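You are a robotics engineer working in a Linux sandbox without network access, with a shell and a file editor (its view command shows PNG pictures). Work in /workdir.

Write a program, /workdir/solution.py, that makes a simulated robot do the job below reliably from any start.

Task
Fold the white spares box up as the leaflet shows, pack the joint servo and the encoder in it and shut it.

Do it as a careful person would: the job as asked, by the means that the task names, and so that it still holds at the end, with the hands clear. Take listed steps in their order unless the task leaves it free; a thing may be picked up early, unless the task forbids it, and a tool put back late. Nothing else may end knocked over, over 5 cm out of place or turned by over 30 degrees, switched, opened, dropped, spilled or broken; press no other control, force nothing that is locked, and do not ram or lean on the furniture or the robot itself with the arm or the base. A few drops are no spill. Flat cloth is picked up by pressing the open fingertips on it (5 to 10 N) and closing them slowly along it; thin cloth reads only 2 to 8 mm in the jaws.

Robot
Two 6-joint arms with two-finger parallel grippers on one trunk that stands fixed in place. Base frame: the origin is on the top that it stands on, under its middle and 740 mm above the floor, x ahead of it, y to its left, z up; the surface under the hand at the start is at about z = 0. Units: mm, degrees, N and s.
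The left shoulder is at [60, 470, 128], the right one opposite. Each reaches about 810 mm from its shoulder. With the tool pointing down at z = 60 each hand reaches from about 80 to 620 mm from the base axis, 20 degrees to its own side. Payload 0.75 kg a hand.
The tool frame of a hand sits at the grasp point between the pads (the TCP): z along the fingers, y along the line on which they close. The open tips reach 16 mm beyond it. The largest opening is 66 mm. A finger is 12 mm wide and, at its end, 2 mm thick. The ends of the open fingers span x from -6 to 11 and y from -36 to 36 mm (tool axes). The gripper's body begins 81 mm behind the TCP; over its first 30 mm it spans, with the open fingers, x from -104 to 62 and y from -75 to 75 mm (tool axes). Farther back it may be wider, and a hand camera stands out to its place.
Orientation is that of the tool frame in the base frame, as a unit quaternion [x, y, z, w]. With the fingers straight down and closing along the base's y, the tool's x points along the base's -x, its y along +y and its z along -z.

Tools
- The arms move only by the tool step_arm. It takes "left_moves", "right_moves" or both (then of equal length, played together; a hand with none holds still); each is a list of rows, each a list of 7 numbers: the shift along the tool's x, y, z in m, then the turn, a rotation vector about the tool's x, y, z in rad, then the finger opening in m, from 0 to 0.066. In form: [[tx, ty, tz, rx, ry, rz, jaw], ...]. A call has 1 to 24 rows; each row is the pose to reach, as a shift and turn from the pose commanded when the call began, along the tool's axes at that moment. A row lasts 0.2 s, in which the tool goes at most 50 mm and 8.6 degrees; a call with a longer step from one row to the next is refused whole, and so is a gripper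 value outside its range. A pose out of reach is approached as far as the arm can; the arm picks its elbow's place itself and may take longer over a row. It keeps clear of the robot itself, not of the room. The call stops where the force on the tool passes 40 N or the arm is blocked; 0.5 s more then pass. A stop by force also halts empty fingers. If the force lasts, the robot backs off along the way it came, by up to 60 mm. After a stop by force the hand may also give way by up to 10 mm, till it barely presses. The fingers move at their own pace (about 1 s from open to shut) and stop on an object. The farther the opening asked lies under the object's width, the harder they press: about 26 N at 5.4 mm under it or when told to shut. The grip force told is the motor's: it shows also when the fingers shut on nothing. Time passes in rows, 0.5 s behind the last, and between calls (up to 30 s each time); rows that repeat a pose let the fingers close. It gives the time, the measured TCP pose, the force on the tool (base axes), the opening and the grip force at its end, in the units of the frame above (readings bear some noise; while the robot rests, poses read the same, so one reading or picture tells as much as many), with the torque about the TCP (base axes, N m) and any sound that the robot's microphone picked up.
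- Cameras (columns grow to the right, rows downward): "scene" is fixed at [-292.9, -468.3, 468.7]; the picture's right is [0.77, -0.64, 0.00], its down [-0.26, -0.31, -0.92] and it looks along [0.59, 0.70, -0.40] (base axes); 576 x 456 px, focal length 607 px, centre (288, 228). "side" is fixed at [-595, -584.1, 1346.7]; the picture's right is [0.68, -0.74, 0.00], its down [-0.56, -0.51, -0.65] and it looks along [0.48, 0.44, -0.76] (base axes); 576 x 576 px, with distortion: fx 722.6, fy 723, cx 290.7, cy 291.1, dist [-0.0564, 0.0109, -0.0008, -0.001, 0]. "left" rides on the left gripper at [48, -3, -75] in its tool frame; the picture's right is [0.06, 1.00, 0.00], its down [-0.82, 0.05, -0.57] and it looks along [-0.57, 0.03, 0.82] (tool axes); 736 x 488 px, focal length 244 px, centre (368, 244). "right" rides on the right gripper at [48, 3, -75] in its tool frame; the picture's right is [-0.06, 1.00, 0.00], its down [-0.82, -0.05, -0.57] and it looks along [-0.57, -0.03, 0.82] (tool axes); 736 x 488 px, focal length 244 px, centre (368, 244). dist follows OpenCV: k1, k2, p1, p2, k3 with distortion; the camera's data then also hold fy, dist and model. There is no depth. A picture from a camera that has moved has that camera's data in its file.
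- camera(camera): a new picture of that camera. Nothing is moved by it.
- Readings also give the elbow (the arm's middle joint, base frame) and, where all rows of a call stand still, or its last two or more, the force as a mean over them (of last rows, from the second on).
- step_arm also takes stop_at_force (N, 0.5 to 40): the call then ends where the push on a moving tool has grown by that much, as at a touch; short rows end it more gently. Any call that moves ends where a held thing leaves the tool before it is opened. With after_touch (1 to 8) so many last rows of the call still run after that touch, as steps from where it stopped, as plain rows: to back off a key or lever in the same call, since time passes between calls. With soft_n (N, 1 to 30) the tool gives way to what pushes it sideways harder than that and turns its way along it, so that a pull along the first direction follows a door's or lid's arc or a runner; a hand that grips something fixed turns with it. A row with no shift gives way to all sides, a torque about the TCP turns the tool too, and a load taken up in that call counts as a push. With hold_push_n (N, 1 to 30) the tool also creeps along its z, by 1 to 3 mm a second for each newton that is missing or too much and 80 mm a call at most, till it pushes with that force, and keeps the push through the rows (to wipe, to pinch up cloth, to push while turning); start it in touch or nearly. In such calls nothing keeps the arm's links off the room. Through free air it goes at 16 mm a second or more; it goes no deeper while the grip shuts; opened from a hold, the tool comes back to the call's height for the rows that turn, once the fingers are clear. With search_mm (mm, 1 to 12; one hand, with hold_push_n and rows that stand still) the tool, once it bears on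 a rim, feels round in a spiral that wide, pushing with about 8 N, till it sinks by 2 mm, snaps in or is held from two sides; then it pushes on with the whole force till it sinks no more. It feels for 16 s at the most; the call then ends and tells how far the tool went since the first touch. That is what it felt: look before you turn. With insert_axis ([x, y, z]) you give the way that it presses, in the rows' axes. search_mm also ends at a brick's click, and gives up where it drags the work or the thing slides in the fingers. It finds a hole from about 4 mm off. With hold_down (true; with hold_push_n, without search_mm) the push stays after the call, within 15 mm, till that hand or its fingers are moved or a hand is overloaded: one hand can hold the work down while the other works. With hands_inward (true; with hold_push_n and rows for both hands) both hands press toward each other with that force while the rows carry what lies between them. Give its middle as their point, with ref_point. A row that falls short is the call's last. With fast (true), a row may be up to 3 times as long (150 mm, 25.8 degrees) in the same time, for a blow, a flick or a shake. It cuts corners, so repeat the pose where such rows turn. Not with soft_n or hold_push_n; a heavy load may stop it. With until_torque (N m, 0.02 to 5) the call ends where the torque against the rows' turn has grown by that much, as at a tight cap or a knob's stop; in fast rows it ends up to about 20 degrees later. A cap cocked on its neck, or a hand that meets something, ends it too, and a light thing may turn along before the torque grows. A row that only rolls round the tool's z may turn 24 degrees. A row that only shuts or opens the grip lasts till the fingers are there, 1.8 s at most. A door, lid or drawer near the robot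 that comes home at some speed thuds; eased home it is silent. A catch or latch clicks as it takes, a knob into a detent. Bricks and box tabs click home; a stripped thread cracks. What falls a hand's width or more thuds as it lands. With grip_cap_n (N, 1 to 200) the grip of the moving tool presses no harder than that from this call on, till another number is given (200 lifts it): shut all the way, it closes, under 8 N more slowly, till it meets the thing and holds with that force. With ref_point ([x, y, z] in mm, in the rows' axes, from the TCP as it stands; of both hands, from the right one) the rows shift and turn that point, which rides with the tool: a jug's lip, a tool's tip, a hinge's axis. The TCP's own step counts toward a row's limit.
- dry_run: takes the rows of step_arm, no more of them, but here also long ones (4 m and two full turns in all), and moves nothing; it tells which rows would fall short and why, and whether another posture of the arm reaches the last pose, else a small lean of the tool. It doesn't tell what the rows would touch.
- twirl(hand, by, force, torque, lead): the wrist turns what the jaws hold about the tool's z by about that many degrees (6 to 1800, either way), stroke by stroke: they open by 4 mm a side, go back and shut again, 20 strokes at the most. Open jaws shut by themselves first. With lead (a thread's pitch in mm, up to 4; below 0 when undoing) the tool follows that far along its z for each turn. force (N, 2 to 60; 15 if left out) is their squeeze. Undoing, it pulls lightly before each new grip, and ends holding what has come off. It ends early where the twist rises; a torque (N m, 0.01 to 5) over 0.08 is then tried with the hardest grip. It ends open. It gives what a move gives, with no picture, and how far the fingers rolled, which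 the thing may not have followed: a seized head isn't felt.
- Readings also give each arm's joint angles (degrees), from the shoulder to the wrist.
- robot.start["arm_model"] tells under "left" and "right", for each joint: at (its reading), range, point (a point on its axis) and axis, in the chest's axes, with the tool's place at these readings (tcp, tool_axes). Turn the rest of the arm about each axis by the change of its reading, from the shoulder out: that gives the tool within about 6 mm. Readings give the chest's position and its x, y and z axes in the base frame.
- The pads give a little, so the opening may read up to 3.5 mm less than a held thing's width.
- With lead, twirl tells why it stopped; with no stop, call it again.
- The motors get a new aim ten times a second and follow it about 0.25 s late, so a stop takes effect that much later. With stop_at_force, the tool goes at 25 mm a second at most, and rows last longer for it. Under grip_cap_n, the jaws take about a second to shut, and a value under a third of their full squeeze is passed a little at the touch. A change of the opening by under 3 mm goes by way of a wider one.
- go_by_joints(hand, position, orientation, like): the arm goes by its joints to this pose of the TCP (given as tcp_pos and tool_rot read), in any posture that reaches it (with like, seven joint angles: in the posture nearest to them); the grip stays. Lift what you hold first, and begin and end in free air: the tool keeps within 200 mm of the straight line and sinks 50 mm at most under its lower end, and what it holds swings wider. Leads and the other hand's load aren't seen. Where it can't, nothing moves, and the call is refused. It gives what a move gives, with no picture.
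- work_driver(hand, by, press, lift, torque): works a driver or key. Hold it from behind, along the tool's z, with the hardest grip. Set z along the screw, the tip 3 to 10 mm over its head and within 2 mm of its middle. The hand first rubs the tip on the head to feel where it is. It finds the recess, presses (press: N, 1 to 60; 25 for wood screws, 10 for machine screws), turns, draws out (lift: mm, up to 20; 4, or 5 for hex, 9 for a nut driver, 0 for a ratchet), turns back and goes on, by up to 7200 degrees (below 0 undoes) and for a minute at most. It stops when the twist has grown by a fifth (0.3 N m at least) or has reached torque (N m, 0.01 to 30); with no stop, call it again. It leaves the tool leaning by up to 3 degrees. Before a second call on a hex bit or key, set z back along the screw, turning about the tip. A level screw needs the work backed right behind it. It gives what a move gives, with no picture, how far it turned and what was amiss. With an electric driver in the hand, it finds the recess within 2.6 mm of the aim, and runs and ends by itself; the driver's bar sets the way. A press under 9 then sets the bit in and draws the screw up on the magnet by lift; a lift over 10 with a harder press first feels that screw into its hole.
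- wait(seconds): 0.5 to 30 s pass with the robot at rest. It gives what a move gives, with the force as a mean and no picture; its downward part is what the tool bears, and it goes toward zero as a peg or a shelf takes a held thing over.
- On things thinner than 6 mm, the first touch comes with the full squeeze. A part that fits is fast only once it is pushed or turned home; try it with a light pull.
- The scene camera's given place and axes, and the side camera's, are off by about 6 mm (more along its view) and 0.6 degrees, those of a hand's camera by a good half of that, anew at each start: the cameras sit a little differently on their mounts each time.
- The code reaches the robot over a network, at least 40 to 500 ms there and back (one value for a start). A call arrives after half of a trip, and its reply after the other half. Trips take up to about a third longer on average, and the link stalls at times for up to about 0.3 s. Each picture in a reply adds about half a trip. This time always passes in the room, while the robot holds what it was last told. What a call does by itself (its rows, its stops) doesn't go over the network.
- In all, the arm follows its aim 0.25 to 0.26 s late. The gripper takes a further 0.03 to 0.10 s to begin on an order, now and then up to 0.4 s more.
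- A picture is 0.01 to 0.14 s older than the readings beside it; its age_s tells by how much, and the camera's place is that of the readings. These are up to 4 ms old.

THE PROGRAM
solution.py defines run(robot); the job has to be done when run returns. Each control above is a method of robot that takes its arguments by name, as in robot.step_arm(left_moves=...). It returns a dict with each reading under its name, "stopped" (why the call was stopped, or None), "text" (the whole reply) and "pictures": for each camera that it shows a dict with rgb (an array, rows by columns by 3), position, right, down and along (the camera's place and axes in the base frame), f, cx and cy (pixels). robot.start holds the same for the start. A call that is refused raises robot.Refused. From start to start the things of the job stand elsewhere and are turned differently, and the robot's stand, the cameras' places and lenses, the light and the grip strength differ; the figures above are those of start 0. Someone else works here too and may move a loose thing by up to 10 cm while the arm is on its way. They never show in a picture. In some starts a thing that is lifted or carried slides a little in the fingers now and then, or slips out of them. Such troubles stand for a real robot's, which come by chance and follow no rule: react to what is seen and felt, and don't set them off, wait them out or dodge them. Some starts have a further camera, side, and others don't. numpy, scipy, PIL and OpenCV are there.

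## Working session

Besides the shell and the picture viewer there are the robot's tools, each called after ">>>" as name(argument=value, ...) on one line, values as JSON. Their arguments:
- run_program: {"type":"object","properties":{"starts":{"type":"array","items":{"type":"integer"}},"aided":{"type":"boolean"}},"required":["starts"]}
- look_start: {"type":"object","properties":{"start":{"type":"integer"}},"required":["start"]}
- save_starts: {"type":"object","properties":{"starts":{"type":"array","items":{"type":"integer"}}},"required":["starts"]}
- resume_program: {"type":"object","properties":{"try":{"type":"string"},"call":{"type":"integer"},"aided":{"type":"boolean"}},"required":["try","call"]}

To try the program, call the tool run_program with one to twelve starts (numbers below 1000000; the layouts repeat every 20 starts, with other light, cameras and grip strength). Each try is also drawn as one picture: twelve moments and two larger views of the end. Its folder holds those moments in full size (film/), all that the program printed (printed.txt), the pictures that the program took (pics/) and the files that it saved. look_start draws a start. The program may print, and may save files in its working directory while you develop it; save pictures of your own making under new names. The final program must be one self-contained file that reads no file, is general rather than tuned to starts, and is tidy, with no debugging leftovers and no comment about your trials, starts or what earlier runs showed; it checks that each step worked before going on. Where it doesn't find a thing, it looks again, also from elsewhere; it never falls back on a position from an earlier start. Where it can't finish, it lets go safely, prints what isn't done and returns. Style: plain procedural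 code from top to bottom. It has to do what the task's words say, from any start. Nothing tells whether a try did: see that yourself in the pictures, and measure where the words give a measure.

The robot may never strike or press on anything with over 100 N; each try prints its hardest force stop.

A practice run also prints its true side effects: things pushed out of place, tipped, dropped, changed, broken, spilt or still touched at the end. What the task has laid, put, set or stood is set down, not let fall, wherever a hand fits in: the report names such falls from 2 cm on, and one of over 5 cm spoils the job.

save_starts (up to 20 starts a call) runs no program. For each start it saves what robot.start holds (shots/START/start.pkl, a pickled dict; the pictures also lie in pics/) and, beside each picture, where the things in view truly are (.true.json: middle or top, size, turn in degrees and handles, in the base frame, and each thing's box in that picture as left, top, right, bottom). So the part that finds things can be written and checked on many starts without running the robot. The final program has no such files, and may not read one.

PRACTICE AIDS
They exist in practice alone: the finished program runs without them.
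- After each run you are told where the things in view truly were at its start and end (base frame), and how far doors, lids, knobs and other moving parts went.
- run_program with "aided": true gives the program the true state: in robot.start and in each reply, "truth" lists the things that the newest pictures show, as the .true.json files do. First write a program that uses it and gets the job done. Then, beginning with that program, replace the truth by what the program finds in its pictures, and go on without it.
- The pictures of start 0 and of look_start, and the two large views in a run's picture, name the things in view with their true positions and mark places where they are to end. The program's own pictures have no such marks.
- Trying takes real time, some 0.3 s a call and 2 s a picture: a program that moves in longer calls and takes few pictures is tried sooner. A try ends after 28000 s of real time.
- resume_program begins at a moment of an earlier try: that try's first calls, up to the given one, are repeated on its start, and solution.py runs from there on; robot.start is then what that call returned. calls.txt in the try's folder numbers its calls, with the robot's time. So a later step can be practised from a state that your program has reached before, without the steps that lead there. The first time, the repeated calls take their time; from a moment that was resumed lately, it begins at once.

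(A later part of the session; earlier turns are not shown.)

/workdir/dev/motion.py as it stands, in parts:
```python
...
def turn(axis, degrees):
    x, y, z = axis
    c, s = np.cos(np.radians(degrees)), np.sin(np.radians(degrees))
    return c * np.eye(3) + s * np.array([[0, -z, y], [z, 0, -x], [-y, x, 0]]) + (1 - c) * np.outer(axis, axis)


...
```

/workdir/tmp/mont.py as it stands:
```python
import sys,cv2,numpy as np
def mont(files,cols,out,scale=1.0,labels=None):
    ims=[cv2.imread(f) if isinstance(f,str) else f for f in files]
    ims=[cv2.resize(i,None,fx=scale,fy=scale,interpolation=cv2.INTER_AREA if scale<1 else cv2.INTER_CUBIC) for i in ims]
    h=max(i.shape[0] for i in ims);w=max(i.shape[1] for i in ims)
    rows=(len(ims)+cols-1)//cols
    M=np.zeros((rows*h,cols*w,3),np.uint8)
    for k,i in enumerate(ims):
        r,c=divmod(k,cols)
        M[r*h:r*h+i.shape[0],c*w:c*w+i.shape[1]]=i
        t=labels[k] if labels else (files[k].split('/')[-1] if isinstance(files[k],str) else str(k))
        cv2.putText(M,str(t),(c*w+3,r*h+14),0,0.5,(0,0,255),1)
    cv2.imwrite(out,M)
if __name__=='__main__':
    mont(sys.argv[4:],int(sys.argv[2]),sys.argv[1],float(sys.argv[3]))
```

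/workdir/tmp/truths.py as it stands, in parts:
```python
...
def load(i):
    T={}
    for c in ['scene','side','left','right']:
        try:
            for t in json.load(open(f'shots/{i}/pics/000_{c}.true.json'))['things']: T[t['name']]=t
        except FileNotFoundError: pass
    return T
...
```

View /workdir/tmp/m.png

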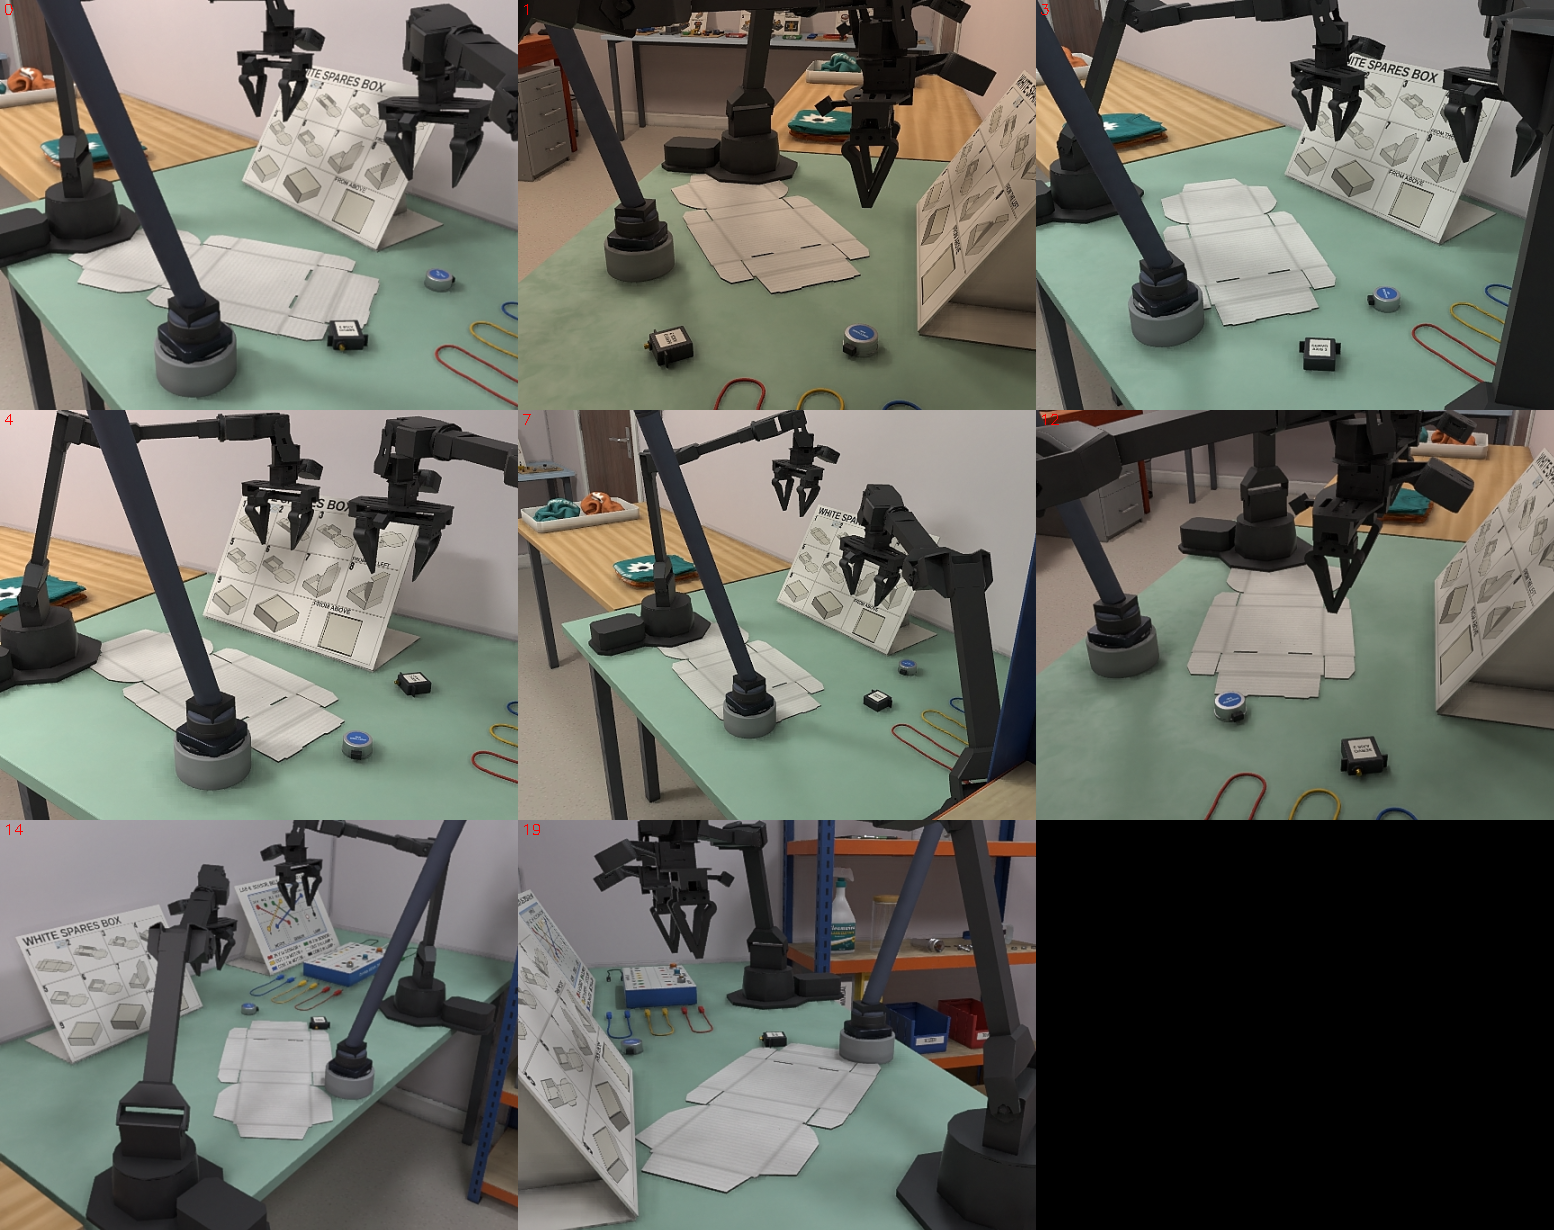

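```bash
cd /workdir
cat > tmp/v.py <<'E'
import sys;sys.path[:0]=['/workdir/tmp','/workdir/dev']
import pickle,glob,numpy as np
from mont import mont
from truths import load
ims=[np.ascontiguousarray(pickle.load(open(f,'rb'))['pic']['rgb'][...,::-1]) for f in sorted(glob.glob('runs/048*/cams/*.pkl'))[1:]+sorted(glob.glob('runs/007*/cams/*.pkl'))[-2:]]
mont(ims,2,'tmp/m.png')
for i in range(20):
    T=load(i);print(i,[(T[n]['centre'][:2],T[n]['yaw'],int(np.hypot(T[n]['centre'][0]-60,T[n]['centre'][1]+470))) for n in('joint servo','encoder') if n in T])
print(T['joint servo'],T['encoder'],T['white spares box lid'],T['white spares box inside'])
E
python tmp/v.py
```

```text
0 [([184.0, -83.0], 142.0, 406), ([410.0, -79.0], -112.0, 524)]
1 [([115.0, -192.0], 126.0, 283), ([334.0, -138.0], 148.0, 430)]
2 [([98.0, -5.0], 73.0, 466), ([264.0, -44.0], 87.0, 472)]
3 [([121.0, -183.0], -42.0, 293), ([273.0, -154.0], 55.0, 381)]
4 [([348.0, -130.0], 48.0, 445), ([139.0, -138.0], 114.0, 341)]
5 [([335.0, -181.0], -85.0, 398), ([128.0, -68.0], -166.0, 407)]
6 [([169.0, -41.0], -146.0, 442), ([491.0, -20.0], 148.0, 623)]
7 [([249.0, -96.0], -87.0, 419), ([396.0, -39.0], 108.0, 546)]
8 [([114.0, -203.0], 72.0, 272), ([347.0, -229.0], 128.0, 374)]
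9 [([93.0, -165.0], -79.0, 306), ([81.0, -291.0], 38.0, 180)]
10 [([125.0, -86.0], 80.0, 389), ([305.0, -106.0], 90.0, 438)]
11 [([158.0, -214.0], -31.0, 274), ([461.0, -129.0], -26.0, 526)]
12 [([383.0, -117.0], -155.0, 478), ([203.0, -73.0], -133.0, 421)]
13 [([205.0, -173.0], -24.0, 330), ([345.0, -124.0], -59.0, 448)]
14 [([212.0, -210.0], 42.0, 301), ([411.0, -173.0], 141.0, 459)]
15 [([238.0, -209.0], -150.0, 315), ([386.0, -186.0], -92.0, 432)]
16 [([182.0, -121.0], 112.0, 369), ([379.0, -153.0], -26.0, 449)]
17 [([217.0, -92.0], 4.0, 409), ([330.0, -153.0], -61.0, 416)]
18 [([246.0, -125.0], 55.0, 391), ([469.0, -108.0], 116.0, 546)]
19 [([149.0, -111.0], -98.0, 369), ([417.0, -134.0], -10.0, 490)]
{'name': 'joint servo', 'centre': [149.0, -111.0, 10.0], 'size': [54.0, 50.0, 20.0], 'yaw': -98.0, 'tilt': 0, 'foot_top_z': [0.0, 20.0]} {'name': 'encoder', 'centre': [417.0, -134.0, 10.0], 'size': [42.0, 48.0, 20.0], 'yaw': -10.0, 'tilt': 0, 'foot_top_z': [0.0, 20.0], 'box': [338, 196, 377, 232]} {'name': 'white spares box lid', 'centre': [307.0, 247.0, 2.0], 'moves': 'turns', 'axis': [0.78, -0.63, 0.0], 'pivot': [258.0, 188.0, 2.0], 'now': 0.0, 'shut_open': [90.0, 0.0], 'box': [619, 0, 736, 184]} {'name': 'white spares box inside', 'top': [177.0, 88.0, 3.0], 'size': [126.0, 126.0], 'yaw': -39.0}
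```

View /workdir/tmp/m.png

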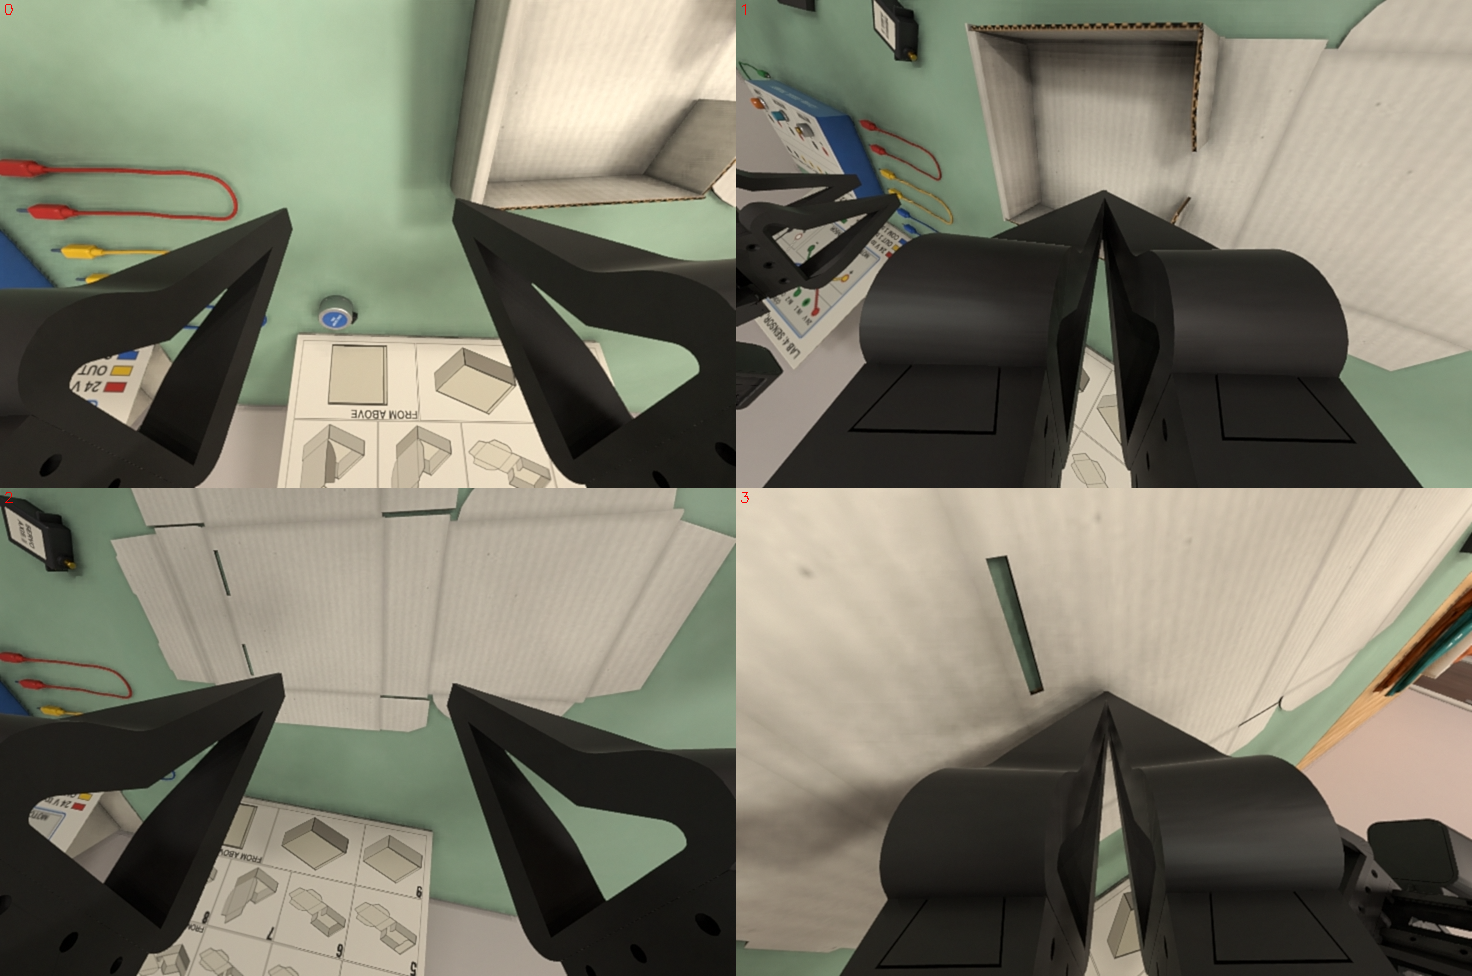

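```bash
cd /workdir; cat > tmp/v.py <<'E'
import sys;sys.path[:0]=['/workdir/tmp','/workdir/dev']
import pickle,glob,numpy as np
from truths import load
from motion import turn,Z
np.set_printoptions(precision=0,suppress=True,linewidth=200)
T=load(3)
print([ (n,t) for n,t in T.items() if 'lead' in n][:1],T['leaflet'])
for i in range(20):
    T=load(i);o=[]
    for n,t in T.items():
        if 'lead' in n and 'plug' not in n:
            c=np.array(t['corners'])[:,:2] if 'corners' in t else np.array([[1,1],[1,-1],[-1,-1],[-1,1]])*np.array(t['size'][:2])/2@turn(Z,t['yaw'])[:2,:2].T+t['centre'][:2]
            o.append((int(c[:,0].min()),int(c[:,0].max()),int(c[:,1].max())))
    l=T.get('leaflet')
    if l: c=np.array([[1,1],[1,-1],[-1,-1],[-1,1]])*np.array(l['size'][:2])/2@turn(Z,l['yaw'])[:2,:2].T+l['centre'][:2];c=c[np.argsort(c[:,0])[:2]]
    print(i,sorted(o)[:2],c.tolist() if 0 else c.ravel() if l else None)
E
python tmp/v.py; tail -5 runs/053*/calls.txt | cut -c1-200; grep -h "\->" runs/0*/printed.txt | head -8 | cut -c1-250
```

```text
[('yellow patch lead', {'name': 'yellow patch lead', 'centre': [352.0, -291.0, 3.0], 'corners': [[337.0, -227.0, 2.0], [332.0, -368.0, 6.0], [372.0, -368.0, 6.0], [366.0, -227.0, 2.0]], 'top_z': 6.0, 'box': [277, 115, 401, 161]})] {'name': 'leaflet', 'centre': [563.0, 121.0, 133.0], 'size': [420.0, 193.0, 265.0], 'yaw': -87.0, 'tilt': 0, 'foot_top_z': [0.0, 265.0], 'box': [468, 206, 736, 488]}
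0 [(247, 287, -176), (332, 372, -177)] [418.  56. 447. 475.]
1 [(197, 237, -226), (282, 322, -227)] [ 404. -100.  419.  320.]
2 [(367, 407, -131)] [371. 340. 437. -75.]
3 [(247, 287, -226), (332, 372, -227)] [456. 326. 478. -94.]
4 [(282, 322, -277), (367, 407, -280)] [365. -54. 387. 366.]
5 [(297, 337, -226), (382, 422, -227)] [ 494. -136.  501.  284.]
6 [(297, 337, -176), (382, 422, -177)] None
7 [(197, 237, -176), (282, 322, -177)] [397. 458. 412.  38.]
8 [(247, 287, -276), (332, 372, -277)] [ 480.  288.  487. -132.]
9 [(197, 237, -276), (282, 322, -277)] None
10 [(297, 337, -226), (382, 422, -227)] [ 461.  235.  497. -184.]
11 [(297, 337, -226)] [ 510. -184.  510.  236.]
12 [(247, 287, -176), (332, 372, -177)] [427. 420. 456.   1.]
13 [(297, 337, -226), (382, 422, -227)] [ 482. -149.  504.  271.]
14 [(297, 337, -276), (382, 422, -277)] [ 524.  305.  531. -115.]
15 [(197, 237, -276), (282, 322, -277)] [393. 341. 437. -77.]
16 [(297, 337, -226), (382, 422, -227)] [461. 458. 476.  38.]
17 [(297, 337, -226)] [471. 354. 493. -66.]
18 [(297, 337, -176), (382, 422, -177)] None
19 [(247, 287, -226), (332, 372, -227)] [422. -24. 429. 396.]
162 426.0 s step_arm
163 427.8 s step_arm
164 432.5 s wait
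165 438.2 s step_arm
166 441.6 s step_arm
left [380, 259, 220] -> [381.3, 259.5, 214.7] [-0.6  1.   0.2] None []
left [480, 360, 235] -> [475.2, 359.9, 235.3] [ 0.1 -0.1 -0. ] None []
left [435, 360, 150] -> [437.1, 360.4, 150.5] [-0.1  0.1 -0.6] None []
left [480, 259, 235] -> [476.9, 264.1, 236.4] [ 0.3 -0.1 -0.4] None []
left [435, 259, 150] -> [434.7, 260.5, 158.1] [ 0.2 -0.4 -0.7] None []
left [480, 160, 235] -> [477.7, 166.0, 238.7] [ 0.  -0.2 -0.3] None []
left [435, 160, 150] -> [437.1, 161.6, 156.1] [ 0.  -0.3 -0.8] None []
left [340, 245, 230] -> [341.4, 243.0, 221.7] [-0.9  0.6  0.2] None []
```

```bash
cd /workdir; cp -r dev dev_old; cat runs/042*/solution.py | head -30; grep -v "^   call" runs/047*/printed.txt | cut -c1-170 | head -20; grep -v "^   call" runs/057*/printed.txt | cut -c1-200; grep -B1 -A3 "dry" runs/0*/solution.py | head -20; grep -h "\-> " runs/0[2-5]*/printed.txt | head -5 | cut -c1-300
```

```text
import sys; sys.path.insert(0,'/workdir/dev')
import task as M
from task import *
from harness import Rec
def run(robot):
    robot=Rec(robot,M); robot.load('038',78); robot.sync()
    for hand,sy,hy,angle,wait in (('left',1,-40,155,0),('right',-1,114,157,4)):
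        h=other(hand)
        glide(robot,**{hand:[at(0,130*sy,100,posture(-90*sy,0,15*sy),36,200)],h:[holding(h,0,hy-20*sy,100,speed=200)]})
        glide(robot,**{h:hold(h,0,hy,60)})
        for sx in(1,-1):
            fold_ear(robot,hand,sx,92,-36,angle,wait)
        glide(robot,**{h:unhold(h,0,hy,60)})
        robot.sync()
    robot.check('ears')
    c,u=np.array([0,-135.6]),(0,-1);width=50.3
    H=lambda z,speed=30,push=(0,0,0),y=10:at(0,y,z,posture(0,0,30),0,speed,0,push)
    pose=crease_pose('right',c,u,66,-5)
    glide(robot,right=[pose(57,90,speed=200)],left=[H(100,150)])
    glide(robot,left=[H(16,100),H(4),H(4,push=(0,-5,-19))],right=[pose(width + 7, 14, speed=120)])
    glide(robot,right=[pose(width + 7, 0, speed=30), pose(width + 7, 0, (0,-8))])
    glide(robot,right=[pose(width,0,(-12,-4),15)])
    glide(robot,right=[pose(*(width * spoke(a)), -11 * spoke(a) + 4 * spoke(a + 90), 20) for a in (15,30,45,55)]);robot.say('55','right')
    glide(robot,right=[pose(*width*spoke(40)),pose(57,30)]);robot.say('rest','right','left')
    pose=crease_pose('right',np.array([0,-83.1]),u,30,-10)
    glide(robot,right=[pose(110,2),pose(100,2,(-5,0),20)]);robot.say('in','right')
    glide(robot,right=[pose(out,z,(-3,1)) for out,z in ((90,20),(75,40),(55,58),(35,70),(15,76),(-5,78))]);robot.say('up','right')
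    glide(robot,right=[pose(15,76),pose(70,66),pose(90,130)]);robot.say('rest','right','left')
    robot.check('curled')
    def P(y,z,lean,jaw,speed=30,push=(0,0,0)):
[112] 52 r[  -6.8 -127.2   43.2] err[1.2 6.5 0.7] F[-1. -9. -0.] w66.3 | box[209, 45, 1],7,t0 IW=47 WT=13 FW=1 LS=91 LBE=81 LFE=90 RFE=90 RBE=81 RS=90
[113] rest r[  -9.1 -160.1   32.9] err[-1.1 -0.4  0. ] F[ 1.  2. -1.] w65.5 l[-14.4  11.1   3. ] err[ 0.6  1.1 -1. ] F[ 1.  4. 19.] w0.0 | box[209, 45, 2],7,t0 IW=21 LS=9
[114] in r[  -7.6 -165.7    6.3] err[0.4 2.6 1.7] F[ 1. -4.  1.] w31.5 | box[209, 45, 2],7,t0 IW=14 WT=-1 LS=91 LBE=81 RBE=81 RS=90 LFE=90 RFE=90
[115] up r[ -8.5 -63.7  88.4] err[-0.5  4.7  5.8] F[-0. -1.  0.] w30.8 | box[209, 45, 2],7,t0 IW=44 WT=11 LS=91 LBE=81 FW=70 RBE=81 RS=90 LFE=90 RFE=90
[116] rest r[  -6.6 -157.7  111.9] err[ 1.4  0.6 -0.7] F[3. 4. 1.] w30.5 l[-14.5  11.    3. ] err[ 0.5  1.  -1. ] F[ 2.  4. 19.] w0.0 | box[209, 45, 2],7,t0 LS=91 LBE=81 
== checkpoint curled: call 116, t 311.3, real 45
[118] (-122, 50) r[  35.1 -127.6   43.6] err[ 0.1 -0.5 -0.3] F[ 0. -2. -0.] w16.1 | box[209, 45, 2],7,t0 IW=25 WT=2 FW=49 LS=91 RFE=90 LBE=81 RBE=81 RS=90 LFE=90
[119] (-100, 60) r[  35.9 -106.4   53.8] err[ 0.9 -1.2 -0.1] F[ 1. -2.  1.] w16.0 | box[209, 45, 2],7,t0 WT=2 IW=25 RFE=90 FW=71 LS=91 LBE=81 RBE=81 RS=90 LFE=90
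[120] (-85, 64) r[ 35.5 -91.4  57.2] err[ 0.5 -1.2 -0.7] F[ 3. -0. -1.] w16.1 | box[209, 45, 2],7,t0 WT=2 IW=25 RFE=90 FW=84 LS=91 LBE=81 RBE=81 RS=90 LFE=90
[121] (-75, 64) r[ 34.4 -81.8  56. ] err[-0.6 -1.7 -1.9] F[-1. -7.  4.] w16.9 | box[209, 45, 1],7,t0 WT=11 RFE=96 IW=32 FW=91 LS=91 LBE=81 RBE=81 RS=90 LFE=96
[122] (-69, 59) r[ 34.3 -77.8  51.4] err[-0.7 -0.8 -0.9] F[ -4. -10.   6.] w21.1 | box[209, 45, 1],7,t0 WT=41 RFE=108 IW=38 FW=91 LS=91 LBE=81 RBE=81 RS=90 LFE=108
[123] (-66, 52) r[ 34.2 -75.7  45.1] err[-0.8  0.3 -1.2] F[ 2. -0.  6.] w23.7 | box[209, 45, 2],7,t0 RFE=91 WT=72 FW=90 IW=38 LS=91 LBE=81 RBE=81 RS=90 LFE=90
[124] (-67, 43) r[ 33.9 -76.7  38.5] err[-1.1  0.2 -0.9] F[-1.  1.  4.] w22.2 | box[209, 45, 2],7,t0 RFE=90 WT=95 FW=88 IW=42 LS=91 LBE=81 RBE=81 LFE=90 RS=90
[125] (-61, 27) r[ 34.4 -75.   24. ] err[-0.6 -1.2 -1.2] F[1. 3. 3.] w27.0 | box[209, 45, 2],7,t0 RFE=90 WT=98 FW=89 IW=57 LS=91 LBE=81 LFE=90 RS=90 RBE=81
[126] (-57, 14) r[ 33.6 -73.3  12.7] err[-1.4 -1.8 -1.3] F[-3. -2. -1.] w29.6 | box[209, 45, 2],7,t0 RFE=90 IW=62 FW=89 WT=97 LS=91 LBE=81 RS=90 LFE=90 RBE=81
[127] (-59, 8) r[ 33.9 -71.8  10.3] err[-1.1  0.7  2.3] F[-1.  0.  3.] w27.3 | box[209, 45, 2],7,t0 RFE=90 IW=62 FW=89 WT=97 LS=91 LBE=81 RS=90 LFE=90 RBE=81
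[128] 20 r[ 33.6 -72.   10.8] err[-1.4  4.   2.8] F[ 4. 10.  2.] w22.8 | box[209, 44, 2],7,t0 RFE=90 IW=69 FW=89 WT=92 LS=91 LBE=81 RS=90 LFE=90 RBE=80
[129] shut r[ 33.5 -78.7  12.2] err[-1.5  0.9  4.2] F[-3. -4.  0.] w8.4 | box[209, 44, 2],7,t0 RFE=90 IW=109 FW=90 WT=71 LS=91 LBE=81 LFE=90 RS=90 RBE=80
[130] down r[ 33.5 -78.9  11.5] err[-1.5  0.7  3.5] F[-1. -3. 11.] w8.5 | box[209, 44, 2],7,t0 RFE=90 FW=90 IW=103 WT=78 LS=91 LBE=81 LFE=90 RBE=80 RS=90
[131] open r[ 33.8 -80.3   6.6] err[-1.2 -0.8 -1.4] F[-1. -1. -2.] w24.6 | box[209, 44, 2],7,t0 RFE=90 FW=90 IW=100 WT=79 LS=91 LBE=81 LFE=90 RBE=80 RS=90
[189] lowered l[ 0.2 55.5 56.7] err[ 0.2 -0.   0.2] F[0. 2. 0.] w57.9 r[ -0.6 -85.2  30.7] err[-0.8 -1.2 -1.3] F[ 1.  0. -2.] w0.1 | box[209, 37, 2],7,t0 WT=86 FW=89 IW=94 BW=90 RFE=90 LFE=90 LID=68 F
[190] over r[ -1.5 -88.4 112.5] err[-1.5 -0.2  1. ] F[-2. -3. -1.] w0.1 | box[209, 36, 2],7,t0 RS=89
[191] 52 r[ -0.5 -83.7  98.4] err[-0.5  0.   0.7] F[-2. -3.  0.] w0.1 l[ 1.1 54.6 57.7] err[ 1.1 -0.9  1.2] F[ 0.  3. -0.] w58.3 | box[209, 36, 2],8,t0 FL=55
[192] 65 r[ -0.2 -80.3  95.6] err[-0.2  0.6  2.6] F[1. 0. 2.] w0.1 l[ 1.2 54.5 57.8] err[ 1.2 -1.   1.3] F[-2.  6. -2.] w58.5 | box[209, 35, 2],8,t0 FL=64
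[193] 80 r[ -0.1 -76.7  90.4] err[-0.1 -0.2  2. ] F[-3. -6. -1.] w0.1 l[ 1.4 54.7 57.6] err[ 1.4 -0.7  1.1] F[-2.  7. -3.] w58.5 | box[209, 35, 2],7,t0 FL=77
[194] 95 r[  0.5 -69.1  89.5] err[0.5 2.  4.3] F[ 2. -2.  2.] w0.1 l[ 1.5 53.5 58.6] err[ 1.5 -2.   2.1] F[-1.  7.  1.] w58.7 | box[210, 33, 2],8,t0 FL=100 BW=88
[195] 104 r[  0.5 -64.5  90.3] err[0.5 3.  6.3] F[-0. -3.  2.] w0.1 l[ 1.6 53.  58.9] err[ 1.6 -2.5  2.4] F[-1.  7.  1.] w58.5 | box[210, 33, 2],8,t0 FL=112
== checkpoint flap in: call 195, t 522.0, real 33
[196] 17 r[ -1.8 -70.4  71.2] err[-1.8 -0.5  0.2] F[-3. -6. -2.] w0.1 l[ 1.8 50.2 55.6] err[ 1.8 -4.1  1.4] F[0. 2. 0.] w58.1 | box[210, 32, 2],7,t0 BW=90 LID=72
[197] 12 r[ -1.7 -70.4  61.1] err[-1.7  2.   3. ] F[ 2. -0.  1.] w0.1 l[ 0.9 48.8 54.9] err[ 0.9 -4.5  3. ] F[1. 2. 2.] w57.8 | box[209, 32, 2],8,t0 FL=114 LID=75
[198] 9 r[ -0.8 -72.3  60.1] err[-0.8  1.6  1.8] F[ 3.  1. -1.] w0.1 l[ 1.5 46.9 54.3] err[ 1.5 -5.9  3.8] F[2. 3. 2.] w57.7 | box[210, 30, 2],7,t0 LID=77
[200] off r[ -0.1 -90.9  68.9] err[-0.1 -0.9 -1.1] F[ 1.  1. -2.] w0.1 l[ 1.2 47.  54.3] err[ 1.2 -5.9  3.8] F[ 2. -4.  4.] w57.8 | box[210, 30, 2],7,t0 FL=97
[201] on top r[ -0.  -53.8  62.7] err[-0.   1.2  0.7] F[-0.  2. -1.] w0.1 | box[210, 29, 2],8,t0 FL=90 BW=87 LID=88
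[202] 0 r[ -0.3 -54.5  52.7] err[-0.3  0.5  0.7] F[-0. -0. -1.] w0.1 | box[210, 28, 2],8,t0 FL=87 LID=93
[203] 5 r[ -0.  -55.2  52.3] err[-0.  -0.2  0.3] F[2. 4. 2.] w0.1 | box[210, 28, 2],7,t0
[204] 10 r[ -1.6 -58.   48.6] err[-1.6 -3.  -3.4] F[-1. -0.  3.] w0.1 | box[209, 26, 2],7,t0
[205] left off r[ -2.  -58.3  47.7] err[-2.  -3.3 -4.3] F[-1. -0.  4.] w0.1 | box[209, 25, 2],7,t0 LS=90
[206] eased r[  0.8 -53.8  61.7] err[0.8 1.2 1.7] F[2. 4. 1.] w0.1 | box[209, 25, 2],7,t0 FL=85 LID=94
[207] free r[  0.4 -79.2 139.7] err[ 0.4  0.8 -0.3] F[1. 2. 0.] w0.1 | box[209, 25, 2],7,t0
[208] later | box[209, 25, 2],7,t0
runs/026_start11/solution.py-            H=[holding('right',-hx*s,-80,90,jaw,lean=lean)]*2+[holding('right',-hx*s,40,6,jaw,lean=lean)]
runs/026_start11/solution.py:            robot.dry(f'side {s} {hx}',left=[pose(0,150),pose(30,60),pose(30,60)]+[pose(-7-10*k,25,away=away) for k in range(12)],right=H)
runs/026_start11/solution.py-    for yy in (0,30,55):
runs/026_start11/solution.py-        pose=crease_pose('left',np.array([-76.5,yy]),(-1,0))
runs/026_start11/solution.py:        robot.dry(f'pole {yy}',left=[pose(0,150),pose(0,60)]+[pose(5+10*k,0) for k in range(14)])
runs/026_start11/solution.py:        robot.dry(f'pole high {yy}',left=[pose(0,150),pose(0,60)]+[pose(5+10*k,30) for k in range(14)])
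--
runs/050_start11/solution.py-            wp=pose(width+8,0)
runs/050_start11/solution.py:            robot.dry(f'{x} {dy} {jaw} {lean} {wp[0].round()}',left=[pose(width+8,120),pose(width+8,60),pose(width+8,30),wp])
(-3, 19, 7) z 2.0 lean -2.4 w 54.0 0.1 -> 51.7 angle 14.1 F [ 6.  -5.5 21.5]
(-3, 19, 5) z 1.9 lean -2.5 w 54.6 0.0 -> 32.6 angle 0.2 F [-4.   0.8 20.1]
(-3, 19, 3.5) z 1.8 lean -2.6 w 54.6 1.2 -> 32.8 angle 0.1 F [-3.5  0.  20.6]
(-3, 19, 10) z 1.9 lean -2.6 w 54.5 0.7 -> 52.4 angle 13.7 F [ 3.6 -1.5 23.3]
(-3, 13, 7) z 1.8 lean -2.7 w 54.4 0.1 -> 51.0 angle 13.5 F [ 4.6 -3.9 14.3]
```

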